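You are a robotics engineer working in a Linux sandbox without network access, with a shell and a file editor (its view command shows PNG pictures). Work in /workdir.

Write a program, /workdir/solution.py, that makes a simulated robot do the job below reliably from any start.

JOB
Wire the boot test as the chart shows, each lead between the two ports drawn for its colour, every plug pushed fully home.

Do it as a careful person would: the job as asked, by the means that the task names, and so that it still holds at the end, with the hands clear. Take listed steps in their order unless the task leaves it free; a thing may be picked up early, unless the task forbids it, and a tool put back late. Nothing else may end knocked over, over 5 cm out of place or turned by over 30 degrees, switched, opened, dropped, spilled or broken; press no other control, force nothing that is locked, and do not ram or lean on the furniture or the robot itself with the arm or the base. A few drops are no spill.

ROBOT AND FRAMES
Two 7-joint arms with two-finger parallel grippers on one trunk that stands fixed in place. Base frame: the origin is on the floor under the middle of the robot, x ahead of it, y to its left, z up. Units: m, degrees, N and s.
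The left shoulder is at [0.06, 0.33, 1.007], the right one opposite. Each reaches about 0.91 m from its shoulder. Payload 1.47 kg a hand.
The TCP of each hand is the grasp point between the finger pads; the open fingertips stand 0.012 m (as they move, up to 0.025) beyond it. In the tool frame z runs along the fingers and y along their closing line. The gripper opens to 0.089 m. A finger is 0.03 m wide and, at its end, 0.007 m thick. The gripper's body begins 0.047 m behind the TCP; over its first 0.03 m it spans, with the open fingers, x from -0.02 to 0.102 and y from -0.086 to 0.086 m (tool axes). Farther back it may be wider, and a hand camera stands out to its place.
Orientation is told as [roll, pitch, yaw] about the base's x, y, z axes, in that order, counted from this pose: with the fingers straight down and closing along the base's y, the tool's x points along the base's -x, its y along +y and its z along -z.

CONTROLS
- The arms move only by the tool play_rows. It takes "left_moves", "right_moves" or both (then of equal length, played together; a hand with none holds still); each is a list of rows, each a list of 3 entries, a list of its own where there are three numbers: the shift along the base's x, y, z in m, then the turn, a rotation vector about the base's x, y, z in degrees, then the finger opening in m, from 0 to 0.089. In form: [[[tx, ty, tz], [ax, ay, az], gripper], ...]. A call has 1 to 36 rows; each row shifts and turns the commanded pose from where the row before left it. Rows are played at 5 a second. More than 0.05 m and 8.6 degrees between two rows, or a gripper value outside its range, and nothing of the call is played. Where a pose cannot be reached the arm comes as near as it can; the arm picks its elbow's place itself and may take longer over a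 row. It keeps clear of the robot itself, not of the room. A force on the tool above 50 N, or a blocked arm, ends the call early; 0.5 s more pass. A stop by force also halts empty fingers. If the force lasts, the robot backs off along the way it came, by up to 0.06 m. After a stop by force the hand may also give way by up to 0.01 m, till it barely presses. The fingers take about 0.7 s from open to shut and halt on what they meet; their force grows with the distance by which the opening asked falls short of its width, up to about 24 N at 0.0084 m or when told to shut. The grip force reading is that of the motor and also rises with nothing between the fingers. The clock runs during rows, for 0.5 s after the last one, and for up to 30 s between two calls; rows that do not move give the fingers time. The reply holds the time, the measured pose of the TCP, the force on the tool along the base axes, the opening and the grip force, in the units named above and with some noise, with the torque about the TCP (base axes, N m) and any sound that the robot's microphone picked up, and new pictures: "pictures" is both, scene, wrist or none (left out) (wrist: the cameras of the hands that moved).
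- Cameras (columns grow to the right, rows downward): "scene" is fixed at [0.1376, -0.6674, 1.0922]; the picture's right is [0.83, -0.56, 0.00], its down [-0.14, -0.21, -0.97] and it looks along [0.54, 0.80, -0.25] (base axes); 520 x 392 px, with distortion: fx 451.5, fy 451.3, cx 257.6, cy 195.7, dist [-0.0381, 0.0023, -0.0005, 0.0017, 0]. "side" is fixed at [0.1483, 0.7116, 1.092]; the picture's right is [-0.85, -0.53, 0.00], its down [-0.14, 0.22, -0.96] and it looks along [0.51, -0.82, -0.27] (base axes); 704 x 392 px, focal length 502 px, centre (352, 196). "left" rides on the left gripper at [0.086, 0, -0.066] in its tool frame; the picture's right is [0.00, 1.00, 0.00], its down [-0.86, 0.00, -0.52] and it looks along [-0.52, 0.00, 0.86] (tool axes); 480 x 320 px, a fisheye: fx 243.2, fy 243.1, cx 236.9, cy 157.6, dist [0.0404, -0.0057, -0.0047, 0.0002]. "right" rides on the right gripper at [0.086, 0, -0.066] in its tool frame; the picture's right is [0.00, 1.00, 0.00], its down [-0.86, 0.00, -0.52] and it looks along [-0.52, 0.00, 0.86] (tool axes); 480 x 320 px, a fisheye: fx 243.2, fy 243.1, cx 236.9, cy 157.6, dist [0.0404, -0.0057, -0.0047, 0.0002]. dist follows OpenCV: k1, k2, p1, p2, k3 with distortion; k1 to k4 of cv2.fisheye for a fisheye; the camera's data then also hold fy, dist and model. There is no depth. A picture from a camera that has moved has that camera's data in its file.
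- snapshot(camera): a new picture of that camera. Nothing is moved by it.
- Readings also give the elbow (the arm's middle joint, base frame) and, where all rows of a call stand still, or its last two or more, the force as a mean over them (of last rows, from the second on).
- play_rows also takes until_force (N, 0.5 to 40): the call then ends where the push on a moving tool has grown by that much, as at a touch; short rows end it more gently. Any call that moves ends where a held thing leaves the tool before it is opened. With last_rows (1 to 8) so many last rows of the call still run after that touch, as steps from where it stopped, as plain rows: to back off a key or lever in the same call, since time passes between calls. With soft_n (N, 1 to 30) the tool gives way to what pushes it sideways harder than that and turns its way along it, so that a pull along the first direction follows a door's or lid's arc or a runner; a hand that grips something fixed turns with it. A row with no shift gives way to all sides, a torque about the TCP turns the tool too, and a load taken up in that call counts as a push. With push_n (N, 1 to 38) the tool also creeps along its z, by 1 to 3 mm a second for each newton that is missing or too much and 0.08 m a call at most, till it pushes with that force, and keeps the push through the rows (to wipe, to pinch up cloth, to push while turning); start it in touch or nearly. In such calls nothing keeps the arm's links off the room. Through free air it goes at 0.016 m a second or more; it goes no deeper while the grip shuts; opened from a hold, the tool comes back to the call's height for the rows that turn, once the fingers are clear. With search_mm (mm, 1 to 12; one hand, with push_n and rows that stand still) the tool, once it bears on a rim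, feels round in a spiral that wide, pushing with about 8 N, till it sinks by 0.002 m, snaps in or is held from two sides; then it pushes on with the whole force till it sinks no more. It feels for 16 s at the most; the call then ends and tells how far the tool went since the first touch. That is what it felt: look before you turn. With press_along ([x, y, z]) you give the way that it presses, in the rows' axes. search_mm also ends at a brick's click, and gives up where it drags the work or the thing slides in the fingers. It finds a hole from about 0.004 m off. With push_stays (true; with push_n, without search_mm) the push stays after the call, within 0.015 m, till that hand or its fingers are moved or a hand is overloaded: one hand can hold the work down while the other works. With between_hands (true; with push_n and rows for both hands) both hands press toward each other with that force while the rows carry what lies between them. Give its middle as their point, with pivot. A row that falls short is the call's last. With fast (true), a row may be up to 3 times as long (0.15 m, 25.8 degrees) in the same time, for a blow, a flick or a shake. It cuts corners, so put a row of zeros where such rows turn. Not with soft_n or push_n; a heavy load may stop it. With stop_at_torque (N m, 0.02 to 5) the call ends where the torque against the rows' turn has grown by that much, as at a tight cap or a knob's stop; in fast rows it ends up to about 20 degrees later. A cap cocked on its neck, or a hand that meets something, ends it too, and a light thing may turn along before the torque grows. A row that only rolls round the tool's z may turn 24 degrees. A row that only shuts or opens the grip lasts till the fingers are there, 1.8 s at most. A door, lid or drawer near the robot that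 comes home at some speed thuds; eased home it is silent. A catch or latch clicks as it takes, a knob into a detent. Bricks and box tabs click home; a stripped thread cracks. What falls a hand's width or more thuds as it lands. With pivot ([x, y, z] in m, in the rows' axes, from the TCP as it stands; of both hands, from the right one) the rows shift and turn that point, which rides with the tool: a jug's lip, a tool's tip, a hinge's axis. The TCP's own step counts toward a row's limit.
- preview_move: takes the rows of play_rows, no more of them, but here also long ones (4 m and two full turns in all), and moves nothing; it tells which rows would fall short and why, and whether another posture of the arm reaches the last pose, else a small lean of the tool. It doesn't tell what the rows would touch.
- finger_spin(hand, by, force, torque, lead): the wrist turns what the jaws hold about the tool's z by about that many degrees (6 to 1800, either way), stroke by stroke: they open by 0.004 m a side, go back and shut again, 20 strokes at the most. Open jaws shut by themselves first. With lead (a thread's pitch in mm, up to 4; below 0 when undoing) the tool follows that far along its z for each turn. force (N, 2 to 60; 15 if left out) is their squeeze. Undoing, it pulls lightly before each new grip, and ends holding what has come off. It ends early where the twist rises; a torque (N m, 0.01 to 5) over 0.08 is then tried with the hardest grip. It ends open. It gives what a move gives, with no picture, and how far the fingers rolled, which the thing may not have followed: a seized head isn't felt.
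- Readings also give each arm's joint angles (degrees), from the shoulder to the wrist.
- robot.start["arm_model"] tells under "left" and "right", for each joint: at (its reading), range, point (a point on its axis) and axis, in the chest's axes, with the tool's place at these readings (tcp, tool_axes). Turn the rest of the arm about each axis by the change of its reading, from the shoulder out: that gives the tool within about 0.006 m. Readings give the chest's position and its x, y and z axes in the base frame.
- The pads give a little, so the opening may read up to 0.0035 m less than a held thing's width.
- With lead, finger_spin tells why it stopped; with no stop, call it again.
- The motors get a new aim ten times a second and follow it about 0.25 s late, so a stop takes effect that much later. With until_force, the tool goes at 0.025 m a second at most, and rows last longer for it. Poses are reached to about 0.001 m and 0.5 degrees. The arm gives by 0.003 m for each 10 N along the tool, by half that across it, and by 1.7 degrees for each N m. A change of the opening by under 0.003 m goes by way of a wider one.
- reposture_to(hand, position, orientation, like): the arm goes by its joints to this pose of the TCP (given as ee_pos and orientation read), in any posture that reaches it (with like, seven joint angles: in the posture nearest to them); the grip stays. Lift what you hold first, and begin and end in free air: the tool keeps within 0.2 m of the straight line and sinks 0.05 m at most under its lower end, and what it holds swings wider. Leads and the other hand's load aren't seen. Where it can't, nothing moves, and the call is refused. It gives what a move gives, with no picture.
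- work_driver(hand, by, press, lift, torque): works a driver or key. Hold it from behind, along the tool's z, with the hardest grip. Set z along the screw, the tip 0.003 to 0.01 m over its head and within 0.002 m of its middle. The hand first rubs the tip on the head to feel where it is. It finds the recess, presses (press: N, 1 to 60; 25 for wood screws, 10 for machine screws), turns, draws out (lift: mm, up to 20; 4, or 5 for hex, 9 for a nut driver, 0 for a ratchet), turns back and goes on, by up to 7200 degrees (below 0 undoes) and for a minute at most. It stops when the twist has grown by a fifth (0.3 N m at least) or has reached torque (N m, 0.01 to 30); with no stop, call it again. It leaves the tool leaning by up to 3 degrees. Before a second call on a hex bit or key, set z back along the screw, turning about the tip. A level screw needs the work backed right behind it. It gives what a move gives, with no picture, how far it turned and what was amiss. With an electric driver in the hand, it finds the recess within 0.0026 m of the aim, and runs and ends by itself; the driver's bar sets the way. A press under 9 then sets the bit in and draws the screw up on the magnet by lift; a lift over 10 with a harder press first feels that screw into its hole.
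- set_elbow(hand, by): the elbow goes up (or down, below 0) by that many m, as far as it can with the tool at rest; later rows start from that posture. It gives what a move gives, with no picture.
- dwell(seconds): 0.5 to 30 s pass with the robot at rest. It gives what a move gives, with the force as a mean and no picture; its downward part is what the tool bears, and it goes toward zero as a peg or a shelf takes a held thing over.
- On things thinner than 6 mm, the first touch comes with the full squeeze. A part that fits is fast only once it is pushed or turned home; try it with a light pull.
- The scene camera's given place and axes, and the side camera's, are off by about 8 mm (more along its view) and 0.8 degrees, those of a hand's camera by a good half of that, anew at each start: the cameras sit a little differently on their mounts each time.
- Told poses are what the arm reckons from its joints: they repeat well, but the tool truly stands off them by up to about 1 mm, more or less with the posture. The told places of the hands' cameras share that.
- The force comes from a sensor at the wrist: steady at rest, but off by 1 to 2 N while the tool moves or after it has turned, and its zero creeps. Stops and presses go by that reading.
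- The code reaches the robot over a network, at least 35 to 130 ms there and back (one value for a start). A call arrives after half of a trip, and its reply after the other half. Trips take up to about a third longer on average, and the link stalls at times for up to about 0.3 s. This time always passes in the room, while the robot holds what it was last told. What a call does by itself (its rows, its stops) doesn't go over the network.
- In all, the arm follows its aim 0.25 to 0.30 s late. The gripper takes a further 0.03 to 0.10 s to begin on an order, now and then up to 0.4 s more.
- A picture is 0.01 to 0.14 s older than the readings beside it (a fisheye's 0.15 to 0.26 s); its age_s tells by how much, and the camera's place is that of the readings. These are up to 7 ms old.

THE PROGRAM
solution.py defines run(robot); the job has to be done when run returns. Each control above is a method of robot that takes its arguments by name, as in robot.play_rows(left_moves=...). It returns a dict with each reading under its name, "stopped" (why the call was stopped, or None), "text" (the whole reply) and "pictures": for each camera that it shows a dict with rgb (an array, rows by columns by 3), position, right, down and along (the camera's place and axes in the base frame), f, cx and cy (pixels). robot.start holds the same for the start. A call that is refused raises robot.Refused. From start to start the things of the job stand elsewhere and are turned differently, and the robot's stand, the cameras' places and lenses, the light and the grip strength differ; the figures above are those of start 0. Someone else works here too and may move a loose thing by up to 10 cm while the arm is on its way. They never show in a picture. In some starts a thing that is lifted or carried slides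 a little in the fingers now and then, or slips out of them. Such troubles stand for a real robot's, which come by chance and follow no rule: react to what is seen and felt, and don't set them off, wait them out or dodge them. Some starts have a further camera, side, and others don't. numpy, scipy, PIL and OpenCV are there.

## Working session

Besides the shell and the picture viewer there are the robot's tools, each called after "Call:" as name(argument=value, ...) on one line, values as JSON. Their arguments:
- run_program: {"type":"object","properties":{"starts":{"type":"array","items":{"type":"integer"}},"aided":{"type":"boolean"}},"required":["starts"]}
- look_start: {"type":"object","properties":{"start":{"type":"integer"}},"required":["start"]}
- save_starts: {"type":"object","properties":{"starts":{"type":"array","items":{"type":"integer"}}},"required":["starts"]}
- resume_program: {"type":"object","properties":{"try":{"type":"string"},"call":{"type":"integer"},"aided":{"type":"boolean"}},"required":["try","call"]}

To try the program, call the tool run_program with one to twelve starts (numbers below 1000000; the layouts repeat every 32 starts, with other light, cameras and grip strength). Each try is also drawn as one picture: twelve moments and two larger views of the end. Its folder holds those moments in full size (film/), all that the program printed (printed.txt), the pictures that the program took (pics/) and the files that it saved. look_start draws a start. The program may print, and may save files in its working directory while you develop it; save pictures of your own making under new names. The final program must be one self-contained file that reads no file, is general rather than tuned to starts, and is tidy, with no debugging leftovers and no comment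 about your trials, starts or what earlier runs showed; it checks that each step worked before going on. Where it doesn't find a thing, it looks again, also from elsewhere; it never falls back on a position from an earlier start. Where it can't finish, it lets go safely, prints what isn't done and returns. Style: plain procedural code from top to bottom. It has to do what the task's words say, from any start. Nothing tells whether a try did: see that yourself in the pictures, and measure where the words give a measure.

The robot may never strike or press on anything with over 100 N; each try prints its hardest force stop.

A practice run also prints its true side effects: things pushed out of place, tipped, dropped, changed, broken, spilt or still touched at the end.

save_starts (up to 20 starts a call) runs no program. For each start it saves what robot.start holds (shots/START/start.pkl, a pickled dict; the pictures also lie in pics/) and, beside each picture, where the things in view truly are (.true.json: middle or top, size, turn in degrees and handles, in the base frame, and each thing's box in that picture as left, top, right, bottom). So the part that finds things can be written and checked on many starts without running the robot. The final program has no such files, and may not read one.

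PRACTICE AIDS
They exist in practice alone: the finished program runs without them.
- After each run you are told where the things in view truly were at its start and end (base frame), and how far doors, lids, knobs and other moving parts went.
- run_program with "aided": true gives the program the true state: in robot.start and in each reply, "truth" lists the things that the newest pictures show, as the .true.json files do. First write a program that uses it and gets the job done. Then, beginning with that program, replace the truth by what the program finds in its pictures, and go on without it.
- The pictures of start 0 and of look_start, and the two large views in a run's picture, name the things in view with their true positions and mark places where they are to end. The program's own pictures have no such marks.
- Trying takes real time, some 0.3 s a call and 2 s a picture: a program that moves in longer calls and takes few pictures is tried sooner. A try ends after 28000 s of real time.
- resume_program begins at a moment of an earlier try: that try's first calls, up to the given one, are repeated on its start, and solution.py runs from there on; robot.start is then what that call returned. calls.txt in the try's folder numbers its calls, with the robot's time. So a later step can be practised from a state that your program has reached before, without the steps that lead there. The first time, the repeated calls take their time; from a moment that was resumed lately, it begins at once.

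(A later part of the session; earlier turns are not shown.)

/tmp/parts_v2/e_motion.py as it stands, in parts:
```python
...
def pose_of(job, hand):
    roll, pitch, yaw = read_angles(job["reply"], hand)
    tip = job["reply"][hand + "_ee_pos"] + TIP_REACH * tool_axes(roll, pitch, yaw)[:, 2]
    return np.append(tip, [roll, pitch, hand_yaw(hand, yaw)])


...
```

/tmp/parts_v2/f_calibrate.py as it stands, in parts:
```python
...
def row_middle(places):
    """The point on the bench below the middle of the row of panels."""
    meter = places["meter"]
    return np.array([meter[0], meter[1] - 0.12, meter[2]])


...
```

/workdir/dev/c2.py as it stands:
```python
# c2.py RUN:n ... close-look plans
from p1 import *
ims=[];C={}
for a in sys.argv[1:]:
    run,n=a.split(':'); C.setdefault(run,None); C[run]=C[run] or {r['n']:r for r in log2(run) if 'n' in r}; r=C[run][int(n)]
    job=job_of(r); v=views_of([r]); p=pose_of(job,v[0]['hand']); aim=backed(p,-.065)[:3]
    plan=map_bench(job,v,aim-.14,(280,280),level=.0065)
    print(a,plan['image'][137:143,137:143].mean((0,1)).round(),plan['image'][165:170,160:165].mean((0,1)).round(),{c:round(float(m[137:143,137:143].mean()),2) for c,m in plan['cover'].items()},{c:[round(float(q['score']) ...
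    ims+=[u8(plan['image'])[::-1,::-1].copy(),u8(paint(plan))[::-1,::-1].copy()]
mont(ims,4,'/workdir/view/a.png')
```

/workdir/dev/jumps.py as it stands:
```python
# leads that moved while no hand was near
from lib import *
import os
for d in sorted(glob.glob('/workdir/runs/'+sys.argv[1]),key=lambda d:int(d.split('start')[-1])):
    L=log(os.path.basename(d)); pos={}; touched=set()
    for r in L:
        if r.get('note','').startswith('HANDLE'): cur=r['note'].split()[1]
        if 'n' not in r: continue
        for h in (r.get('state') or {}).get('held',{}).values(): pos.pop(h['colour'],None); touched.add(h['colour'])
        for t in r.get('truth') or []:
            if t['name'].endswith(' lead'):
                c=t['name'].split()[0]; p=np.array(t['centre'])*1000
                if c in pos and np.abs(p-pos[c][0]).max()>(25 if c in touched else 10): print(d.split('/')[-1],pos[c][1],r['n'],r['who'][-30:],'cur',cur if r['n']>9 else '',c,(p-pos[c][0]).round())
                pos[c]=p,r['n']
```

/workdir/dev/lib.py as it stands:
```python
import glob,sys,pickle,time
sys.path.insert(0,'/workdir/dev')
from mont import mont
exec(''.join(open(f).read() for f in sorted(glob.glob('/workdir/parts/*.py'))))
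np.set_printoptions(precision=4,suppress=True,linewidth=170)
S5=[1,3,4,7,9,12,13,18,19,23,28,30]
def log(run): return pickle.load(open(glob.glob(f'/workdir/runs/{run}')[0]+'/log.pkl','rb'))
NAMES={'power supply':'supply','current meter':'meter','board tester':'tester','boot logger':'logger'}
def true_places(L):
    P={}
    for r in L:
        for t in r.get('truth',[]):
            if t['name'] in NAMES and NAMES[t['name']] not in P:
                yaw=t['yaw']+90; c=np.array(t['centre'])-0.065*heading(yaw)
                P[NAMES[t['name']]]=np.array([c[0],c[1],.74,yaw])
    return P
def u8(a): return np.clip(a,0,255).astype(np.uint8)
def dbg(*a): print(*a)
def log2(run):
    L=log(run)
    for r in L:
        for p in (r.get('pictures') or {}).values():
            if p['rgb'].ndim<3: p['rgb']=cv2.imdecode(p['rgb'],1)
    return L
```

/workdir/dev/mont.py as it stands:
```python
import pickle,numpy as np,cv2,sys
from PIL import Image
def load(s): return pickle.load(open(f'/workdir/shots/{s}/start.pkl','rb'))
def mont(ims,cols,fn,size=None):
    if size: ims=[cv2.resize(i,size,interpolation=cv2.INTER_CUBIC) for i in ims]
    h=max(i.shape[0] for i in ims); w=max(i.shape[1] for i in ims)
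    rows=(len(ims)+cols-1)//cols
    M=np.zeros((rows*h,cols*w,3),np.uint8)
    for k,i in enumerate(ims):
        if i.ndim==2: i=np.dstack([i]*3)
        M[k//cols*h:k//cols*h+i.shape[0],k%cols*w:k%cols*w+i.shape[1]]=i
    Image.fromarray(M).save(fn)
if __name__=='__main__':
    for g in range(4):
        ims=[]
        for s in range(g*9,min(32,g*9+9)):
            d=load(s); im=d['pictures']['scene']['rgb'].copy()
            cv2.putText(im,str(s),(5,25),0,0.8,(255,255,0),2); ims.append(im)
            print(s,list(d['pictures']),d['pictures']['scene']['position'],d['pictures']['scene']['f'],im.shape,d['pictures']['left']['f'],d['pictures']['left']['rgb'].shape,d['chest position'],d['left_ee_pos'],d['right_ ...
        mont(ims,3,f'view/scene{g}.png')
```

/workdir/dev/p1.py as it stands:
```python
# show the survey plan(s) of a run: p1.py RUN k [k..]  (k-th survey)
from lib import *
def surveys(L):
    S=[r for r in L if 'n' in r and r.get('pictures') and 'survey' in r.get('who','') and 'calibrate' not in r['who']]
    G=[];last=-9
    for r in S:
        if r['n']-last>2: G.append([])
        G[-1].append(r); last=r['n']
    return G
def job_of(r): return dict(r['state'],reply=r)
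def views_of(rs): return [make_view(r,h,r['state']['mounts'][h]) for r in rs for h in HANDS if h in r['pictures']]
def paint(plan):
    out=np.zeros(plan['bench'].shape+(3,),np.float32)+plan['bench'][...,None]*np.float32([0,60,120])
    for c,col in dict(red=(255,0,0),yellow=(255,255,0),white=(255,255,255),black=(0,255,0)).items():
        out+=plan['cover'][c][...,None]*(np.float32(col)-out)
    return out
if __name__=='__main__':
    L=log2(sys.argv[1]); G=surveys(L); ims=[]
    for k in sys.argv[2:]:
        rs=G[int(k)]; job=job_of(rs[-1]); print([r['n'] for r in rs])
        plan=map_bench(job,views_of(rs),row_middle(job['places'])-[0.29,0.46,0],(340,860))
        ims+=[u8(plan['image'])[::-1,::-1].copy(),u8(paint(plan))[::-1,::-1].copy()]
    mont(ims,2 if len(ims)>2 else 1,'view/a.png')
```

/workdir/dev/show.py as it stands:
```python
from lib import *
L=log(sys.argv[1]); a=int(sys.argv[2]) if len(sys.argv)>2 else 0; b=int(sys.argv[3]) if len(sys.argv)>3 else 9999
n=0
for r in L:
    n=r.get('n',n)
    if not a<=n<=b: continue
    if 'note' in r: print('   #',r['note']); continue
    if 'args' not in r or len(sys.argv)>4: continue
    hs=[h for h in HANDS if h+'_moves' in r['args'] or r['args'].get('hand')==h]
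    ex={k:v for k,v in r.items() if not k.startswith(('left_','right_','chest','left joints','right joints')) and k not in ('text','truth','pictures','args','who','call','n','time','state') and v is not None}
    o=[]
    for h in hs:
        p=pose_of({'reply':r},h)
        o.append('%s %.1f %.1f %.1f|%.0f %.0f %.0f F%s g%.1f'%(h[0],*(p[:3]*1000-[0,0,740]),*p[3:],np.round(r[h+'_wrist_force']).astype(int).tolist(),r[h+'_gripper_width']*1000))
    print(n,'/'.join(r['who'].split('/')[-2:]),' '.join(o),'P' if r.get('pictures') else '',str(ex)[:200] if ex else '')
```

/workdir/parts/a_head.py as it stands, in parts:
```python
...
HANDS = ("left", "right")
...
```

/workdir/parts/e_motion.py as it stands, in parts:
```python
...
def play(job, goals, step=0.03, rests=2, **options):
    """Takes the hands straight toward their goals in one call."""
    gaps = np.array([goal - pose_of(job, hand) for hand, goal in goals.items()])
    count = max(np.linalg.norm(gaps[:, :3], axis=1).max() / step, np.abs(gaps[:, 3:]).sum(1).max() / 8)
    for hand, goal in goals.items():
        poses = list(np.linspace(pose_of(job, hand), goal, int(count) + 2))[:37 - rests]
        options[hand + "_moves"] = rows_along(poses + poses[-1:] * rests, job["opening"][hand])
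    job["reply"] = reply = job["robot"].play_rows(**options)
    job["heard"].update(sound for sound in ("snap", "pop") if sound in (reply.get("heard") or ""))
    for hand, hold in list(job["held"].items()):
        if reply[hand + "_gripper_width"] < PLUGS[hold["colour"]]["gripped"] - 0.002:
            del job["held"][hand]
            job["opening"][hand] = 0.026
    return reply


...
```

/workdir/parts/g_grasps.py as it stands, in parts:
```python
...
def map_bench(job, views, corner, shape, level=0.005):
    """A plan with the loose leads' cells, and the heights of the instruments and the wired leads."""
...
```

Call:
run_program(starts=[22,23,24,25,26,27,28,29,30,31], aided=true)

```text
start 22: the program ran to its end; ended at 348 s after 171 calls; force stops 0; side effects: none; picture: runs/014_start22/film.png
truly, at the start (base frame, m): red lead middle [0.612, 0.087, 0.742]; red plug middle [0.613, 0.253, 0.746], turned 0.0 degrees; red plug middle [0.611, -0.079, 0.746], turned 180.0 degrees; yellow lead middle [0.578, -0.018, 0.742]; yellow plug middle [0.575, 0.148, 0.746], turned 1.0 degrees; yellow plug middle [0.581, -0.184, 0.746], turned -179.0 degrees; white lead middle [0.533, 0.055, 0.742]; white plug middle [0.534, 0.218, 0.744], turned 0.0 degrees; white plug middle [0.533, -0.107, 0.744], turned -180.0 degrees; black lead middle [0.501, -0.08, 0.742]; black plug middle [0.466, 0.164, 0.746], turned 9.0 degrees; black plug middle [0.54, -0.324, 0.746], turned -171.0 degrees; boot logger middle [0.696, -0.198, 0.788], turned -105.0 degrees; address label middle [0.68, -0.335, 0.815], turned -90.0 degrees; power supply middle [0.715, 0.245, 0.795], turned -90.0 degrees; board tester middle [0.715, -0.041, 0.782], turned -90.0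 degrees
truly, at the end (base frame, m): red lead middle [0.549, 0.182, 0.77]; red plug middle [0.643, 0.217, 0.782], turned -90.0 degrees; red plug middle [0.643, 0.14, 0.782], turned -90.0 degrees; yellow lead middle [0.549, 0.042, 0.769]; yellow plug middle [0.643, 0.084, 0.782], turned -90.0 degrees; yellow plug middle [0.643, 0.013, 0.782], turned -90.0 degrees; white lead middle [0.541, -0.123, 0.77]; white plug middle [0.639, -0.095, 0.782], turned -91.0 degrees; white plug middle [0.623, -0.178, 0.782], turned -105.0 degrees; black lead middle [0.539, 0.114, 0.758]; black plug middle [0.643, 0.273, 0.782], turned -89.0 degrees; black plug middle [0.642, -0.041, 0.782], turned -90.0 degrees; boot logger middle [0.696, -0.198, 0.788], turned -105.0 degrees; address label middle [0.68, -0.335, 0.815], turned -90.0 degrees; power supply middle [0.715, 0.245, 0.795], turned -90.0 degrees; current meter middle [0.715, 0.112, 0.788], turned -90.0 degrees
truly, parts that move: brown mailer left inner wall turns from 90 (shut) to 0 (open) degrees: -0 at the start, -0 to -0 on the way, -0 at the end; brown mailer left wall top turns from 90 (shut) to 0 (open) degrees: -0 at the start, -0 to -0 on the way, -0 at the end; brown mailer left outer wall turns from 90 (shut) to 0 (open) degrees: -0 at the start, -0 to -0 on the way, -0 at the end
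All eight plugs are home.

start 23: the program ran to its end; ended at 820 s after 375 calls; force stops 0; side effects: none; picture: runs/014_start23/film.png
truly, at the start (base frame, m): red lead middle [0.609, 0.183, 0.742]; red plug middle [0.601, 0.349, 0.746], turned 3.0 degrees; red plug middle [0.619, 0.017, 0.746], turned -177.0 degrees; yellow lead middle [0.595, 0.018, 0.743]; yellow plug middle [0.632, 0.18, 0.746], turned -17.0 degrees; yellow plug middle [0.568, -0.146, 0.746], turned 171.0 degrees; white lead middle [0.524, -0.066, 0.742]; white plug middle [0.528, 0.096, 0.744], turned -2.0 degrees; white plug middle [0.519, -0.229, 0.744], turned 178.0 degrees; black lead middle [0.513, 0.065, 0.742]; black plug middle [0.564, 0.305, 0.746], turned -12.0 degrees; black plug middle [0.463, -0.176, 0.746], turned 168.0 degrees; current meter middle [0.715, 0.162, 0.788], turned -90.0 degrees; power supply middle [0.713, 0.307, 0.795], turned -87.0 degrees; address label middle [0.68, -0.285, 0.815], turned -90.0 degrees; boot logger middle [0.715, -0.131, 0.788], turned -90.0 degrees
truly, at the end (base frame, m): red lead middle [0.568, 0.097, 0.742]; red plug middle [0.595, 0.261, 0.746], turned -11.0 degrees; red plug middle [0.573, -0.066, 0.746], turned -166.0 degrees; yellow lead middle [0.497, -0.156, 0.744]; yellow plug middle [0.585, -0.016, 0.746], turned -42.0 degrees; yellow plug middle [0.422, -0.304, 0.746], turned 151.0 degrees; white lead middle [0.524, -0.066, 0.742]; white plug middle [0.528, 0.096, 0.744], turned -2.0 degrees; white plug middle [0.519, -0.229, 0.744], turned 178.0 degrees; black lead middle [0.483, 0.089, 0.742]; black plug middle [0.517, 0.334, 0.746], turned -8.0 degrees; black plug middle [0.448, -0.155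, 0.746], turned 173.0 degrees; address label middle [0.68, -0.285, 0.815], turned -90.0 degrees; boot logger middle [0.715, -0.131, 0.788], turned -90.0 degrees; power supply middle [0.713, 0.307, 0.795], turned -87.0 degrees; current meter middle [0.715, 0.162, 0.788], turned -90.0 degrees
truly, parts that move: brown mailer left inner wall turns from 90 (shut) to 0 (open) degrees: -0 at the start, -0 to -0 on the way, -0 at the end; brown mailer left wall top turns from 90 (shut) to 0 (open) degrees: -0 at the start, -0 to -0 on the way, -0 at the end; brown mailer left front ear turns from 90 (shut) to 0 (open) degrees: -0 at the start, -0 to -0 on the way, -0 at the end; brown mailer left outer wall turns from 90 (shut) to 0 (open) degrees: -0 at the start, -0 to -0 on the way, -0 at the end
Not done: no plug is home in supply -, supply +, meter IN, meter OUT, tester +, tester -, tester DATA, logger DATA.

start 24: the program ran to its end; ended at 424 s after 212 calls; force stops 0; side effects: none; picture: runs/014_start24/film.png
truly, at the start (base frame, m): red lead middle [0.558, -0.093, 0.742]; red plug middle [0.548, 0.072, 0.746], turned 3.0 degrees; red plug middle [0.567, -0.259, 0.746], turned -177.0 degrees; yellow lead middle [0.512, -0.207, 0.742]; yellow plug middle [0.518, -0.041, 0.746], turned -2.0 degrees; yellow plug middle [0.507, -0.372, 0.746], turned 178.0 degrees; white lead middle [0.468, -0.136, 0.742]; white plug middle [0.503, 0.023, 0.744], turned -12.0 degrees; white plug middle [0.434, -0.294, 0.744], turned 168.0 degrees; black lead middle [0.397, -0.125, 0.742]; black plug middle [0.391, 0.12, 0.746], turned 2.0 degrees; black plug middle [0.404, -0.371, 0.746], turned -178.0 degrees; power supply middle [0.665,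 0.095, 0.795], turned -90.0 degrees; current meter middle [0.665, -0.038, 0.788], turned -90.0 degrees; boot logger middle [0.662, -0.343, 0.788], turned -93.0 degrees; board tester middle [0.665, -0.191, 0.782], turned -90.0 degrees
truly, at the end (base frame, m): red lead middle [0.499, 0.031, 0.77]; red plug middle [0.593, 0.067, 0.782], turned -90.0 degrees; red plug middle [0.592, -0.01, 0.782], turned -90.0 degrees; yellow lead middle [0.499, -0.108, 0.77]; yellow plug middle [0.592, -0.066, 0.782], turned -90.0 degrees; yellow plug middle [0.593, -0.137, 0.782], turned -90.0 degrees; white lead middle [0.498, -0.292, 0.768]; white plug middle [0.588, -0.245, 0.782], turned -91.0 degrees; white plug middle [0.587, -0.34, 0.782], turned -92.0 degrees; black lead middle [0.488, -0.038, 0.759]; black plug middle [0.593, 0.123, 0.782], turned -90.0 degrees; black plug middle [0.592, -0.191, 0.782], turned -90.0 degrees; address label middle [0.63, -0.485, 0.815], turned -90.0 degrees; boot logger middle [0.662, -0.343, 0.788], turned -93.0 degrees; power supply middle [0.665, 0.095, 0.795], turned -90.0 degrees; current meter middle [0.665, -0.038, 0.788], turned -90.0 degrees
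truly, parts that move: brown mailer left inner wall turns from 90 (shut) to 0 (open) degrees: -0 at the start, -0 to -0 on the way, -0 at the end; brown mailer left wall top turns from 90 (shut) to 0 (open) degrees: -0 at the start, -0 to -0 on the way, -0 at the end; brown mailer left outer wall turns from 90 (shut) to 0 (open) degrees: -0 at the start, -0 to -0 on the way, -0 at the end
All eight plugs are home.

start 25: the program ran to its end; ended at 376 s after 188 calls; force stops 0; side effects: none; picture: runs/014_start25/film.png
truly, at the start (base frame, m): red lead middle [0.577, -0.027, 0.742]; red plug middle [0.569, 0.139, 0.746], turned 3.0 degrees; red plug middle [0.587, -0.192, 0.746], turned -176.0 degrees; yellow lead middle [0.568, -0.11, 0.742]; yellow plug middle [0.551, 0.055, 0.746], turned 6.0 degrees; yellow plug middle [0.584, -0.276, 0.746], turned -174.0 degrees; white lead middle [0.515, -0.167, 0.742]; white plug middle [0.52, -0.004, 0.744], turned -2.0 degrees; white plug middle [0.51, -0.329, 0.744], turned 178.0 degrees; black lead middle [0.467, -0.183, 0.742]; black plug middle [0.432, 0.06, 0.746], turned 8.0 degrees; black plug middle [0.502, -0.427, 0.746], turned -172.0 degrees; boot logger middle [0.685, -0.343, 0.788], turned -98.0 degrees; power supply middle [0.698, 0.102, 0.795], turned -89.0 degrees
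truly, at the end (base frame, m): red lead middle [0.541, 0.029, 0.77]; red plug middle [0.627, 0.072, 0.782], turned -89.0 degrees; red plug middle [0.643, -0.01, 0.782], turned -90.0 degrees; yellow lead middle [0.549, -0.106, 0.769]; yellow plug middle [0.643, -0.066, 0.782], turned -90.0 degrees; yellow plug middle [0.643, -0.137, 0.782], turned -90.0 degrees; white lead middle [0.535, -0.277, 0.771]; white plug middle [0.638, -0.245, 0.783], turned -91.0 degrees; white plug middle [0.61, -0.331, 0.782], turned -97.0 degrees; black lead middle [0.532, -0.038, 0.759]; black plug middle [0.626, 0.128, 0.782], turned -89.0 degrees; black plug middle [0.643, -0.191, 0.782], turned -90.0 degrees; boot logger middle [0.686, -0.342, 0.788], turned -99.0 degrees; power supply middle [0.699, 0.102, 0.795], turned -89.0 degrees; address label middle [0.68, -0.485, 0.815], turned -90.0 degrees; current meter middle [0.715, -0.038, 0.788], turned -90.0 degrees
truly, parts that move: brown mailer left inner wall turns from 90 (shut) to 0 (open) degrees: -0 at the start, -0 to -0 on the way, -0 at the end; brown mailer left wall top turns from 90 (shut) to 0 (open) degrees: -0 at the start, -0 to -0 on the way, -0 at the end; brown mailer left outer wall turns from 90 (shut) to 0 (open) degrees: -0 at the start, -0 to -0 on the way, -0 at the end; brown mailer left front ear turns from 90 (shut) to 0 (open) degrees: -0 at the start, -0 to -0 on the way, -0 at the end
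All eight plugs are home.

start 26: the program ran to its end; ended at 562 s after 288 calls; force stops 0; side effects: none; picture: runs/014_start26/film.png
truly, at the start (base frame, m): red lead middle [0.585, 0.131, 0.742]; red plug middle [0.636, 0.289, 0.746], turned -16.0 degrees; red plug middle [0.541, -0.028, 0.746], turned 169.0 degrees; yellow lead middle [0.656, 0.019, 0.742]; yellow plug middle [0.671, 0.184, 0.746], turned -5.0 degrees; yellow plug middle [0.641, -0.146, 0.746], turned 175.0 degrees; white lead middle [0.582, -0.105, 0.742]; white plug middle [0.6, 0.056, 0.744], turned -10.0 degrees; white plug middle [0.578, -0.267, 0.744], turned -180.0 degrees; black lead middle [0.531, 0.062, 0.742]; black plug middle [0.58, 0.303, 0.746], turned -12.0 degrees; black plug middle [0.482, -0.179, 0.746], turned 168.0 degrees; power supply middle [0.765, 0.295, 0.795], turned -90.0 degrees; current meter middle [0.765, 0.162, 0.788], turned -90.0 degrees; address label middle [0.73, -0.285, 0.815], turned -90.0 degrees; brown mailer left inner wall middle [0.597, -0.377, 0.741], turned to -0.0 degrees (shut 90.0, open 0.0)
truly, at the end (base frame, m): red lead middle [0.599, 0.233, 0.77]; red plug middle [0.693, 0.267, 0.782], turned -90.0 degrees; red plug middle [0.693, 0.19, 0.782], turned -90.0 degrees; yellow lead middle [0.599, 0.094, 0.77]; yellow plug middle [0.693, 0.134, 0.782], turned -90.0 degrees; yellow plug middle [0.692, 0.063, 0.782], turned -90.0 degrees; white lead middle [0.593, -0.088, 0.772]; white plug middle [0.689, -0.045, 0.782], turned -90.0 degrees; white plug middle [0.675, -0.138, 0.782], turned -89.0 degrees; black lead middle [0.589, 0.162, 0.758]; black plug middle [0.693, 0.323, 0.782], turned -90.0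 degrees; black plug middle [0.693, 0.009, 0.782], turned -90.0 degrees; boot logger middle [0.75, -0.137, 0.788], turned -89.0 degrees; address label middle [0.73, -0.285, 0.815], turned -90.0 degrees; power supply middle [0.765, 0.295, 0.795], turned -90.0 degrees; current meter middle [0.765, 0.162, 0.788], turned -90.0 degrees
truly, parts that move: brown mailer left inner wall turns from 90 (shut) to 0 (open) degrees: -0 at the start, -0 to -0 on the way, -0 at the end; brown mailer left front ear turns from 90 (shut) to 0 (open) degrees: -0 at the start, -0 to -0 on the way, -0 at the end; brown mailer left wall top turns from 90 (shut) to 0 (open) degrees: -0 at the start, -0 to -0 on the way, -0 at the end
All eight plugs are home.

start 27: the program ran to its end; ended at 904 s after 448 calls; force stops 0; side effects: none; picture: runs/014_start27/film.png
truly, at the start (base frame, m): red lead middle [0.545, 0.136, 0.742]; red plug middle [0.526, 0.301, 0.746], turned 7.0 degrees; red plug middle [0.564, -0.028, 0.746], turned -173.0 degrees; yellow lead middle [0.531, -0.002, 0.742]; yellow plug middle [0.525, 0.164, 0.746], turned 2.0 degrees; yellow plug middle [0.536, -0.168, 0.746], turned -178.0 degrees; white lead middle [0.443, -0.033, 0.744]; white plug middle [0.424, 0.129, 0.744], turned 6.0 degrees; white plug middle [0.471, -0.193, 0.745], turned -167.0 degrees; black lead middle [0.471, -0.016, 0.742]; black plug middle [0.504, 0.226, 0.746], turned -9.0 degrees; black plug middle [0.434, -0.257, 0.746], turned 174.0 degrees; power supply middle [0.665, 0.295, 0.795], turned -90.0 degrees; current meter middle [0.665, 0.162, 0.788], turned -90.0 degrees; address label middle [0.63, -0.285, 0.815], turned -90.0 degrees; boot logger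 middle [0.665, -0.131, 0.788], turned -90.0 degrees
truly, at the end (base frame, m): red lead middle [0.498, 0.232, 0.769]; red plug middle [0.593, 0.267, 0.782], turned -90.0 degrees; red plug middle [0.591, 0.19, 0.782], turned -90.0 degrees; yellow lead middle [0.499, 0.093, 0.77]; yellow plug middle [0.593, 0.134, 0.782], turned -90.0 degrees; yellow plug middle [0.593, 0.063, 0.782], turned -90.0 degrees; white lead middle [0.499, -0.087, 0.774]; white plug middle [0.589, -0.045, 0.782], turned -90.0 degrees; white plug middle [0.589, -0.131, 0.783], turned -90.0 degrees; black lead middle [0.438, -0.069, 0.742]; black plug middle [0.495, 0.171, 0.746], turned -13.0 degrees; black plug middle [0.38, -0.308, 0.746], turned 166.0 degrees; address label middle [0.63, -0.285, 0.815], turned -90.0 degrees; power supply middle [0.665, 0.295, 0.795], turned -90.0 degrees; boot logger middle [0.665, -0.131, 0.788], turned -90.0 degrees; current meter middle [0.665, 0.162, 0.788], turned -90.0 degrees
truly, parts that move: brown mailer left inner wall turns from 90 (shut) to 0 (open) degrees: -0 at the start, -0 to -0 on the way, -0 at the end; brown mailer left wall top turns from 90 (shut) to 0 (open) degrees: -0 at the start, -0 to -0 on the way, -0 at the end; brown mailer left front ear turns from 90 (shut) to 0 (open) degrees: -0 at the start, -0 to -0 on the way, -0 at the end; brown mailer left outer wall turns from 90 (shut) to 0 (open) degrees: -0 at the start, -0 to -0 on the way, -0 at the end
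Not done: no plug is home in supply -, tester -.

start 28: the program ran to its end; ended at 921 s after 450 calls; force stops 0; side effects: none; picture: runs/014_start28/film.png
truly, at the start (base frame, m): red lead middle [0.565, 0.099, 0.742]; red plug middle [0.572, 0.265, 0.746], turned -2.0 degrees; red plug middle [0.559, -0.067, 0.746], turned 178.0 degrees; yellow lead middle [0.499, 0.062, 0.744]; yellow plug middle [0.479, 0.227, 0.746], turned 5.0 degrees; yellow plug middle [0.513, -0.103, 0.746], turned -178.0 degrees; white lead middle [0.45, -0.054, 0.744]; white plug middle [0.446, 0.108, 0.744], turned 2.0 degrees; white plug middle [0.467, -0.215, 0.745], turned -170.0 degrees; black lead middle [0.468, -0.067, 0.742]; black plug middle [0.524, 0.159, 0.746], turned -4.0 degrees; black plug middle [0.43, -0.305, 0.746], turned 171.0 degrees; power supply middle [0.665, 0.245, 0.795], turned -90.0 degrees; current meter middle [0.665, 0.112, 0.788], turned -90.0 degrees; board tester middle [0.665, -0.041, 0.782], turned -90.0 degrees; back rest middle [0.625, 0.475, 0.79], turned -90.0 degrees
truly, at the end (base frame, m): red lead middle [0.498, 0.182, 0.77]; red plug middle [0.593, 0.217, 0.782], turned -90.0 degrees; red plug middle [0.592, 0.14, 0.782], turned -90.0 degrees; yellow lead middle [0.499, 0.043, 0.77]; yellow plug middle [0.593, 0.084, 0.782], turned -90.0 degrees; yellow plug middle [0.593, 0.013, 0.782], turned -90.0 degrees; white lead middle [0.499, -0.137, 0.774]; white plug middle [0.59, -0.095, 0.782], turned -90.0 degrees; white plug middle [0.589, -0.181, 0.783], turned -90.0 degrees; black lead middle [0.448, -0.119, 0.742]; black plug middle [0.515, 0.118, 0.746], turned -15.0 degrees; black plug middle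 [0.38, -0.356, 0.746], turned 164.0 degrees; address label middle [0.63, -0.335, 0.815], turned -90.0 degrees; power supply middle [0.665, 0.245, 0.795], turned -90.0 degrees; boot logger middle [0.665, -0.181, 0.788], turned -90.0 degrees; current meter middle [0.665, 0.112, 0.788], turned -90.0 degrees
truly, parts that move: brown mailer left inner wall turns from 90 (shut) to 0 (open) degrees: -0 at the start, -0 to -0 on the way, -0 at the end; brown mailer left wall top turns from 90 (shut) to 0 (open) degrees: -0 at the start, -0 to -0 on the way, -0 at the end; brown mailer left front ear turns from 90 (shut) to 0 (open) degrees: -0 at the start, -0 to -0 on the way, -0 at the end; brown mailer left outer wall turns from 90 (shut) to 0 (open) degrees: -0 at the start, -0 to -0 on the way, -0 at the end
Not done: no plug is home in supply -, tester -.

start 29: the program ran to its end; ended at 453 s after 222 calls; force stops 1, the hardest at 50 N; side effects: none; picture: runs/014_start29/film.png
truly, at the start (base frame, m): red lead middle [0.549, 0.022, 0.742]; red plug middle [0.526, 0.186, 0.746], turned 8.0 degrees; red plug middle [0.572, -0.143, 0.746], turned -172.0 degrees; yellow lead middle [0.48, -0.069, 0.742]; yellow plug middle [0.475, 0.097, 0.746], turned 2.0 degrees; yellow plug middle [0.486, -0.235, 0.746], turned -178.0 degrees; white lead middle [0.438, -0.205, 0.742]; white plug middle [0.424, -0.043, 0.744], turned 5.0 degrees; white plug middle [0.451, -0.367, 0.744], turned -175.0 degrees; black lead middle [0.515, -0.174, 0.742]; black plug middle [0.53, 0.071, 0.746], turned -4.0 degrees; black plug middle [0.5, -0.42, 0.746], turned 176.0 degrees; boot logger middle [0.662, -0.291, 0.788], turned -92.0 degrees; board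 tester middle [0.665, -0.141, 0.782], turned -90.0 degrees; address label middle [0.63, -0.435, 0.815], turned -90.0 degrees; power supply middle [0.665, 0.145, 0.795], turned -90.0 degrees
truly, at the end (base frame, m): red lead middle [0.498, 0.08, 0.769]; red plug middle [0.592, 0.117, 0.782], turned -90.0 degrees; red plug middle [0.592, 0.04, 0.782], turned -90.0 degrees; yellow lead middle [0.499, -0.057, 0.77]; yellow plug middle [0.592, -0.016, 0.782], turned -90.0 degrees; yellow plug middle [0.592, -0.087, 0.782], turned -90.0 degrees; white lead middle [0.498, -0.24, 0.771]; white plug middle [0.589, -0.195, 0.782], turned -90.0 degrees; white plug middle [0.586, -0.29, 0.782], turned -91.0 degrees; black lead middle [0.488, 0.013, 0.759]; black plug middle [0.593, 0.173, 0.782], turned -90.0 degrees; black plug middle [0.593, -0.141, 0.782], turned -90.0 degrees; address label middle [0.63, -0.435, 0.815], turned -90.0 degrees; boot logger middle [0.662, -0.291, 0.788], turned -92.0 degrees; power supply middle [0.665, 0.145, 0.795], turned -90.0 degrees; current meter middle [0.665, 0.012, 0.788], turned -90.0 degrees
truly, parts that move: brown mailer left inner wall turns from 90 (shut) to 0 (open) degrees: -0 at the start, -0 to -0 on the way, -0 at the end; brown mailer left wall top turns from 90 (shut) to 0 (open) degrees: -0 at the start, -0 to -0 on the way, -0 at the end
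All eight plugs are home.

start 30: the program ran to its end; ended at 577 s after 282 calls; force stops 0; side effects: none; picture: runs/014_start30/film.png
truly, at the start (base frame, m): red lead middle [0.603, -0.017, 0.742]; red plug middle [0.619, 0.148, 0.746], turned -6.0 degrees; red plug middle [0.586, -0.183, 0.746], turned 174.0 degrees; yellow lead middle [0.674, -0.025, 0.742]; yellow plug middle [0.676, 0.141, 0.746], turned -1.0 degrees; yellow plug middle [0.672, -0.191, 0.746], turned 179.0 degrees; white lead middle [0.552, -0.079, 0.742]; white plug middle [0.557, 0.084, 0.744], turned -2.0 degrees; white plug middle [0.546, -0.241, 0.744], turned 178.0 degrees; black lead middle [0.598, -0.051, 0.743]; black plug middle [0.539, 0.188, 0.746], turned 13.0 degrees; black plug middle [0.652, -0.291, 0.746], turned -167.0 degrees; power supply middle [0.765, 0.145, 0.795], turned -90.0 degrees; current meter middle [0.765, 0.012, 0.788], turned -90.0 degrees
truly, at the end (base frame, m): red lead middle [0.599, 0.082, 0.77]; red plug middle [0.693, 0.117, 0.782], turned -90.0 degrees; red plug middle [0.693, 0.04, 0.782], turned -90.0 degrees; yellow lead middle [0.599, -0.054, 0.771]; yellow plug middle [0.692, -0.016, 0.782], turned -89.0 degrees; yellow plug middle [0.693, -0.087, 0.782], turned -90.0 degrees; white lead middle [0.592, -0.242, 0.77]; white plug middle [0.688, -0.195, 0.783], turned -91.0 degrees; white plug middle [0.675, -0.289, 0.782], turned -90.0 degrees; black lead middle [0.588, 0.013, 0.759]; black plug middle [0.693, 0.173, 0.782], turned -90.0 degrees; black plug middle [0.693, -0.141, 0.782], turned -90.0 degrees; boot logger middle [0.75, -0.289, 0.788], turned -90.0 degrees; address label middle [0.73, -0.435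, 0.815], turned -90.0 degrees; power supply middle [0.765, 0.145, 0.795], turned -90.0 degrees; current meter middle [0.765, 0.012, 0.788], turned -90.0 degrees
truly, parts that move: brown mailer left inner wall turns from 90 (shut) to 0 (open) degrees: -0 at the start, -0 to -0 on the way, -0 at the end; brown mailer left wall top turns from 90 (shut) to 0 (open) degrees: -0 at the start, -0 to -0 on the way, -0 at the end; brown mailer left outer wall turns from 90 (shut) to 0 (open) degrees: -0 at the start, -0 to -0 on the way, -0 at the end
All eight plugs are home.

start 31: the program ran to its end; ended at 401 s after 198 calls; force stops 0; side effects: none; picture: runs/014_start31/film.png
truly, at the start (base frame, m): red lead middle [0.495, 0.085, 0.742]; red plug middle [0.503, 0.251, 0.746], turned -3.0 degrees; red plug middle [0.487, -0.08, 0.746], turned 177.0 degrees; yellow lead middle [0.535, -0.033, 0.742]; yellow plug middle [0.521, 0.133, 0.746], turned 5.0 degrees; yellow plug middle [0.549, -0.198, 0.746], turned -175.0 degrees; white lead middle [0.465, -0.006, 0.742]; white plug middle [0.458, 0.156, 0.744], turned 2.0 degrees; white plug middle [0.471, -0.168, 0.744], turned -178.0 degrees; black lead middle [0.44, -0.1, 0.742]; black plug middle [0.403, 0.143, 0.746], turned 10.0 degrees; black plug middle [0.484, -0.342, 0.746], turned -170.0 degrees; boot logger middle [0.656, -0.182, 0.788], turned -91.0 degrees; power supply middle [0.653, 0.253, 0.795], turned -89.0 degrees; current meter middle [0.665, 0.112, 0.788], turned -90.0 degrees; board tester middle [0.665, -0.041, 0.782], turned -90.0 degrees
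truly, at the end (base frame, m): red lead middle [0.493, 0.183, 0.77]; red plug middle [0.58, 0.224, 0.782], turned -89.0 degrees; red plug middle [0.593, 0.14, 0.782], turned -90.0 degrees; yellow lead middle [0.499, 0.042, 0.769]; yellow plug middle [0.593, 0.084, 0.782], turned -90.0 degrees; yellow plug middle [0.592, 0.013, 0.782], turned -90.0 degrees; white lead middle [0.494, -0.134, 0.772]; white plug middle [0.588, -0.095, 0.782], turned -91.0 degrees; white plug middle [0.58, -0.182, 0.782], turned -91.0 degrees; black lead middle [0.484, 0.113, 0.759]; black plug middle [0.58, 0.279, 0.782], turned -89.0 degrees; black plug middle [0.592, -0.041, 0.782], turned -90.0 degrees; power supply middle [0.653, 0.253, 0.795], turned -89.0 degrees; boot logger middle [0.656, -0.182, 0.788], turned -91.0 degrees; address label middle [0.63, -0.335, 0.815], turned -90.0 degrees; current meter middle [0.665, 0.112, 0.788], turned -90.0 degrees
truly, parts that move: brown mailer left inner wall turns from 90 (shut) to 0 (open) degrees: -0 at the start, -0 to -0 on the way, -0 at the end; brown mailer left wall top turns from 90 (shut) to 0 (open) degrees: -0 at the start, -0 to -0 on the way, -0 at the end; brown mailer left front ear turns from 90 (shut) to 0 (open) degrees: -0 at the start, -0 to -0 on the way, -0 at the end; brown mailer left outer wall turns from 90 (shut) to 0 (open) degrees: -0 at the start, -0 to -0 on the way, -0 at the end
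All eight plugs are home.
```

```bash
cd /workdir; python dev/sum.py '014*'; python dev/jumps.py '014*'
```

```text
014_start22 11:y 50:w 91:r 131:b [138 cruise F10] [139 look F10] [150 inhand [-0.7, 0.7, 2.1] -89.0 91 0.0121]
014_start23 11:y>rw 27:y>rw 43:b>rwy 69:y 85:y 101:y 117:y 133:y 149:y 165:y 181:y 197:y 214:y 230:y 246:y 262:y 278:y 294:y 310:y 326:y 342:y 358:y
014_start24 12:w>ry 38:r 77:y 116:w 152:w 172:b [179 cruise F10] [180 look F10]
014_start25 12:y 51:w 87:w 110:r 149:b
014_start26 11:y>rw [27 set_down heard thud] [27 set_down stop stopped in row 12 (left hand): the held thing left] [27 SHORT] 37:b>rwy 63:r [77 MISS right] 83:b>rwy 109:r 125:r [143 inhand [-0.0, 0.2, 2.6] -89.0 91 0.012] 168:w 209:y 249:b
014_start27 11:y>rw 37:r 76:w [94 inhand [-2.1, 1.3, -0.6] -90.0 90 0.0173] 117:y 159:b 175:b 191:b 207:b 223:b 239:b 255:b 271:b 287:b 303:b 319:b 335:b 351:b 367:b 383:b 399:b 415:b 431:b
014_start28 11:y>rw 37:r 77:w 119:y 161:b 177:b 193:b 209:b 225:b 241:b 257:b 273:b 289:b 305:b 321:b 337:b 353:b 369:b 385:b 401:b 417:b 433:b
014_start29 12:y>rw 38:b>rwy 64:r 103:w 144:y 183:b [195 grip stop stopped in row 2 (right hand): the force on the to]
014_start30 11:y 27:y [56 inhand [-0.0, -0.8, -0.0] -80.0 84 0.0136] 69:w>r 95:b>rw 122:b>rw 148:r 187:w 223:w [233 inhand [-1.3, -0.6, 0.7] -91.0 85 0.0172] 243:b
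014_start31 11:y 53:w>r 79:r [108 inhand [0.0, -0.0, -1.1] -90.0 90 0.0135] 118:w 159:b
014_start23 18 19 wire_up/handle/set_down/move cur yellow red [-29. -56.   0.]
014_start23 34 35 wire_up/handle/set_down/move cur yellow red [ -7. -16.   0.]
014_start31 66 67 wire_up/handle/lift_clear/move cur white black [-14.   3.  -5.]
```

```bash
cd /workdir; python dev/show.py 014_start23 11 101 notes | grep -v 'close\|landed\|# grasp' | cut -c1-250; python dev/show.py 014_start27 159 191 notes | grep -v 'close\|landed\|# grasp'| cut -c1-200; python dev/show.py 014_start29 190 197 | cut -c1-330; cd dev; cat > p3.py <<'E'
# p3.py RUN:k ... survey plans (image only, with loops outline)
from p1 import *
ims=[]
for a in sys.argv[1:]:
    run,k=a.split(':'); rs=surveys(log2(run))[int(k)]; job=job_of(rs[-1])
    plan=map_bench(job,views_of(rs[-2:]),row_middle(job['places'])-[0.29,0.42,0],(320,800))
    im=u8(plan['image'])[::-1,::-1].copy(); cv2.putText(im,a+' n%d'%rs[-1]['n'],(4,16),0,.5,(255,255,0),1); ims.append(im)
mont(ims,2,'/workdir/view/a.png')
E
python p3.py 014_start23:{0,1,3} 014_start27:4
```

```text
   # lead red [([-47.0, 179.0], 93, 0.91), ([-31.0, -135.0], -86, 0.91)] {'l': ([-21.0, 0.0], 0, 0, 18)}
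   # lead yellow [([-20.0, 9.0], 77, 0.84), ([-80.0, -298.0], -99, 0.86)] {'r': ([0.0, 0.0], 0, 0, -11)}
   # lead white [([-121.0, -70.0], 89, 0.9), ([-130.0, -386.0], -93, 0.88)] {'l': ([11.0, 0.0], 0, 0, 8), 'r': ([0.0, 0.0], 0, 0, -11)}
   # lead black [([-87.0, 135.0], 78, 0.81), ([-185.0, -330.0], -102, 0.82)] {'l': ([0.0, 0.0], 0, 0, -11), 'r': ([0.0, 0.0], 0, 0, -11)}
   # hinder [('black', 'red'), ('black', 'yellow'), ('red', 'black'), ('red', 'yellow'), ('white', 'black'), ('white', 'yellow'), ('yellow', 'black'), ('yellow', 'red'), ('yellow', 'white')] cross [('yellow', 'red')]
   # HANDLE yellow ('red', 'white')
   # berth 6.1201 {'right': [0.453, -0.267, 0.741, 0.0, 0.0, -112.02]}
   # lead red [([-50.0, 121.0], 81, 0.88), ([-61.0, -191.0], -73, 0.9)] {'l': ([-16.0, 0.0], 0, 0, 12)}
   # lead yellow [([-53.0, -153.0], 53, 0.88), ([-200.0, -435.0], -112, 0.84)] {'r': ([0.0, 0.0], 0, 0, -11)}
   # lead white [([-121.0, -69.0], 90, 0.91), ([-130.0, -386.0], -92, 0.88)] {'l': ([11.0, 0.0], 0, 0, 8), 'r': ([0.0, 0.0], 0, 0, -11)}
   # lead black [([-87.0, 135.0], 78, 0.81), ([-185.0, -330.0], -102, 0.82)] {'l': ([0.0, 0.0], 0, 0, -11), 'r': ([0.0, 0.0], 0, 0, -11)}
   # hinder [('black', 'red'), ('red', 'black'), ('red', 'white'), ('red', 'yellow'), ('white', 'black'), ('white', 'yellow'), ('yellow', 'black'), ('yellow', 'red'), ('yellow', 'white')] cross [('yellow', 'red'), ('yellow', 'white')]
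   # HANDLE yellow ('red', 'white')
   # berth 13.0707 {'right': [0.441, -0.284, 0.741, 0.0, 0.0, -118.001]}
   # lead red [([-53.0, 102.0], 79, 0.88), ([-71.0, -209.0], -72, 0.88)] {'l': ([-11.0, 0.0], 0, 0, 8)}
   # lead yellow [([-62.0, -171.0], 50, 0.87), ([-211.0, -451.0], -117, 0.84)] {'r': ([0.0, 0.0], 0, 0, -11)}
   # lead white [([-121.0, -70.0], 90, 0.91), ([-130.0, -386.0], -91, 0.87)] {'l': ([11.0, 0.0], 0, 0, 8), 'r': ([0.0, 0.0], 0, 0, -11)}
   # lead black [([-87.0, 135.0], 78, 0.81), ([-185.0, -329.0], -102, 0.82)] {'l': ([0.0, 0.0], 0, 0, -11), 'r': ([0.0, 0.0], 0, 0, -5)}
   # hinder [('black', 'red'), ('red', 'black'), ('red', 'white'), ('red', 'yellow'), ('white', 'black'), ('white', 'yellow'), ('yellow', 'black'), ('yellow', 'red'), ('yellow', 'white')] cross [('yellow', 'red'), ('yellow', 'white')]
   # HANDLE black ('red', 'white', 'yellow')
   # berth 0.0912 {'left': [0.515, 0.318, 0.741, 0.0, 0.0, 82.0], 'right': [0.45, -0.142, 0.745, 0.0, -15.0, -98.0]}
   # lead red [([-53.0, 102.0], 79, 0.88), ([-71.0, -209.0], -73, 0.88)] {'l': ([-11.0, 0.0], 0, 0, 8)}
   # lead yellow [([-62.0, -171.0], 51, 0.87), ([-211.0, -451.0], -117, 0.84)] {'r': ([0.0, 0.0], 0, 0, -11)}
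   # lead white [([-121.0, -70.0], 89, 0.9), ([-130.0, -386.0], -92, 0.89)] {'l': ([0.0, 0.0], 0, 0, -11), 'r': ([0.0, 0.0], 0, 0, -11)}
   # lead black [([-134.0, 164.0], 82, 0.81), ([-201.0, -308.0], -96, 0.83)] {'l': ([0.0, 0.0], 0, 0, -11), 'r': ([0.0, 0.0], 0, 0, -11)}
   # hinder [('red', 'black'), ('red', 'white'), ('red', 'yellow'), ('white', 'black'), ('white', 'yellow'), ('yellow', 'black'), ('yellow', 'red'), ('yellow', 'white')] cross [('yellow', 'red'), ('yellow', 'white')]
   # HANDLE yellow ()
   # berth 7.8745 {'right': [0.435, -0.292, 0.741, 0.0, 0.0, -118.38]}
   # lead red [([-56.0, 93.0], 79, 0.89), ([-75.0, -217.0], -72, 0.87)] {'l': ([-11.0, 0.0], 0, 0, 8)}
   # lead yellow [([-67.0, -179.0], 52, 0.87), ([-217.0, -460.0], -118, 0.84)] {'r': ([0.0, 0.0], 0, 0, -11)}
   # lead white [([-121.0, -70.0], 89, 0.9), ([-130.0, -386.0], -92, 0.88)] {'l': ([0.0, 0.0], 0, 0, -11), 'r': ([0.0, 0.0], 0, 0, -11)}
   # lead black [([-134.0, 163.0], 82, 0.81), ([-201.0, -308.0], -96, 0.83)] {'l': ([0.0, 0.0], 0, 0, -11), 'r': ([0.0, 0.0], 0, 0, -11)}
   # hinder [('red', 'black'), ('red', 'white'), ('red', 'yellow'), ('white', 'black'), ('white', 'yellow'), ('yellow', 'black'), ('yellow', 'red'), ('yellow', 'white')] cross [('yellow', 'red'), ('yellow', 'white')]
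   # HANDLE yellow ()
   # berth 8.1599 {'right': [0.429, -0.293, 0.741, 0.0, 0.0, -119.198]}
   # lead red [([-56.0, 91.0], 79, 0.88), ([-77.0, -220.0], -74, 0.88)] {'l': ([-11.0, 0.0], 0, 0, 8)}
   # lead yellow [([-69.0, -182.0], 52, 0.88), ([-223.0, -461.0], -118, 0.85)] {'r': ([0.0, 0.0], 0, 0, -11)}
   # lead white [([-121.0, -70.0], 89, 0.91), ([-130.0, -386.0], -92, 0.88)] {'l': ([0.0, 0.0], 0, 0, -11), 'r': ([0.0, 0.0], 0, 0, -11)}
   # lead black [([-133.0, 164.0], 82, 0.81), ([-201.0, -309.0], -96, 0.83)] {'l': ([0.0, 0.0], 0, 0, -11), 'r': ([0.0, 0.0], 0, 0, -11)}
   # hinder [('red', 'black'), ('red', 'white'), ('red', 'yellow'), ('white', 'black'), ('white', 'yellow'), ('yellow', 'black'), ('yellow', 'red'), ('yellow', 'white')] cross [('yellow', 'red'), ('yellow', 'white')]
   # HANDLE yellow ()
   # lead black [([-97.0, 58.0], 81, 0.74), ([-166.0, -411.0], -96, 0.82)] {'r': ([0.0, 0.0], 0, 0, -11)}
   # hinder [] cross []
   # HANDLE black ()
   # berth 6.7246 {'right': [0.379, -0.292, 0.741, 0.0, 0.0, -103.778]}
   # lead black [([-107.0, 1.0], 77, 0.79), ([-224.0, -461.0], -104, 0.85)] {'r': ([0.0, 0.0], 0, 0, -11)}
   # hinder [] cross []
   # HANDLE black ()
   # berth 8.649 {'right': [0.385, -0.292, 0.741, 0.0, 0.0, -103.538]}
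   # lead black [([-107.0, 1.0], 76, 0.78), ([-218.0, -461.0], -103, 0.84)] {'r': ([0.0, 0.0], 0, 0, -11)}
   # hinder [] cross []
   # HANDLE black ()
190 cruise/move r 387.2 -295.3 124.2|-0 -0 -90 F[0, -1, 0] g50.1  
191 look/move r 387.9 -294.6 64.2|0 0 -90 F[0, -1, 0] g50.1 P 
   # close right [([0.3878, -0.3023, 0.7457], -89.3, 0.82)]
   # grasp ([0.0, 0.0, -89.0], 0, 0.026, -11)
192 take/move r 387.2 -295.0 54.3|-0 -0 -89 F[0, -2, 0] g26.1  
193 take/move r 387.4 -295.6 19.3|0 0 -89 F[0, -1, 0] g26.1  
194 <genexpr>/take r 389.4 -295.0 -0.1|0 0 -89 F[-1, 0, 6] g26.1  
   # landed [1.7024, 0.3026, 0.7478]
195 take/grip r 389.6 -294.9 0.0|0 0 -89 F[0, 0, 0] g14.1  {'stopped': 'stopped in row 2 (right hand): the force on the tool passed its limit at 50 N (the readings are from after the stop); the commanded pose is now the measured one', 'stops so far': '1, the 
196 raise_hands/move l 387.9 167.9 49.0|0 -0 91 F[0, 0, 0] g13.5 r 389.7 -294.5 49.1|0 0 -89 F[0, 0, -1] g14.1  {'stops so far': '1, the hardest at 50 N'}
197 lift_clear/move l 387.0 168.2 48.9|0 -0 91 F[0, 0, 0] g13.5 r 389.7 -294.5 49.0|0 0 -89 F[0, 0, -1] g13.5  {'stops so far': '1, the hardest at 50 N'}
```

View /workdir/view/a.png

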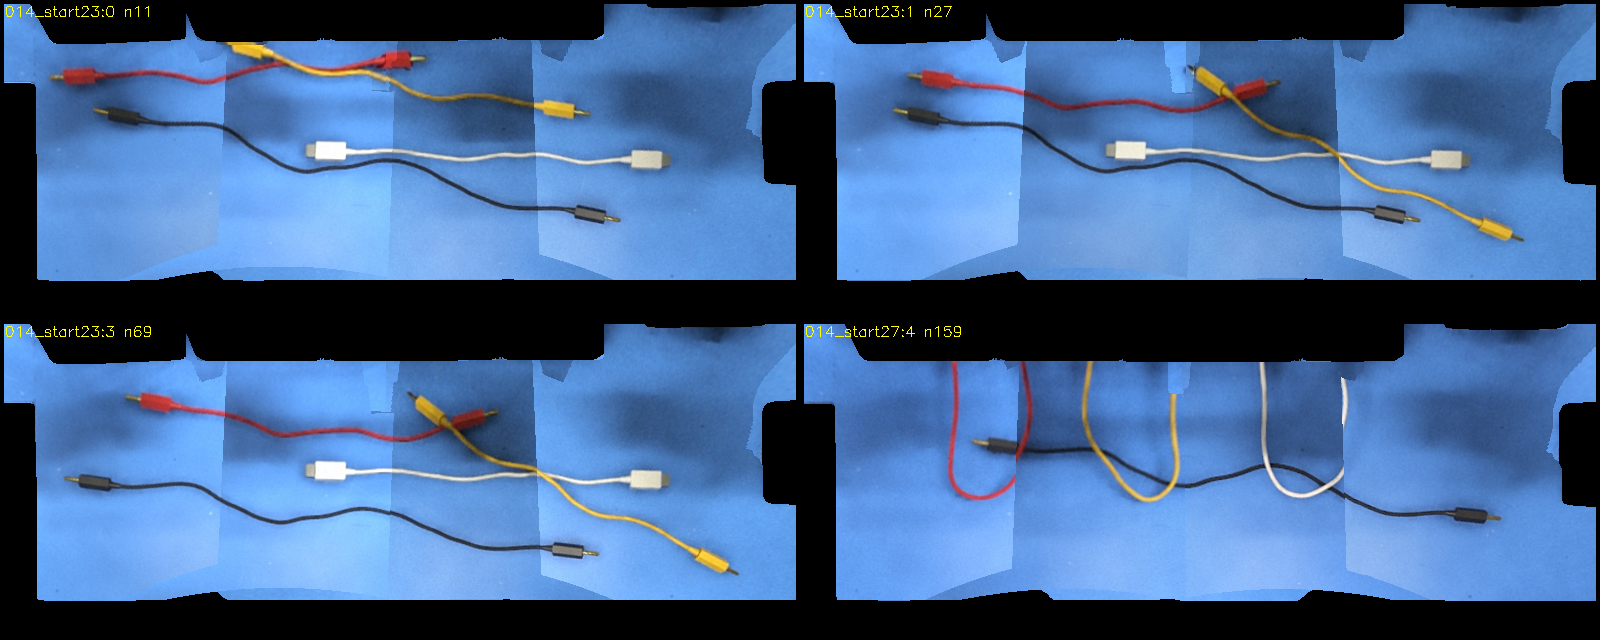

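```bash
cd /workdir/dev; cat > g1.py <<'E'
# grip outcomes by roll
from lib import *
import os,collections
S=collections.defaultdict(list)
for f in sorted(glob.glob('/workdir/runs/'+sys.argv[1]+'/log.pkl')):
    run=f.split('/')[-2]; L=[r for r in log(run) if 'who' in r]
    for i,r in enumerate(L):
        if r['who'].endswith('take/grip'):
            h=[h for h in HANDS if h+'_moves' in r['args']][0]; p=pose_of({'reply':r},h); w=r[h+'_gripper_width']; out='ok'
            if h not in L[i+1]['state']['held']: out='miss'
            else:
                for q in L[i+1:]:
                    if h not in q['state']['held']: break
                    if q[h+'_gripper_width']<min(.008,w/2): out='drop'; break
            S[('cable' if .0003<w<.006 else 'plug',int(round(abs(p[3])/5)*5))].append(out if out=='ok' else '%s:%s:%d'%(out,run.replace('_start','.'),r['n']))
for k in sorted(S): print(k,len(S[k]),[x for x in S[k] if x!='ok'])
E
python g1.py '01[0-9]*'
```

```text
('plug', 0) 402 ['miss:010.6:324', 'drop:013.15:83', 'drop:013.18:197']
('plug', 5) 14 []
('plug', 10) 36 ['miss:012.7:106']
('plug', 15) 17 []
('plug', 20) 7 []
('plug', 25) 14 []
('plug', 30) 6 ['drop:010.5:58', 'miss:013.13:17', 'drop:014.26:17']
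```

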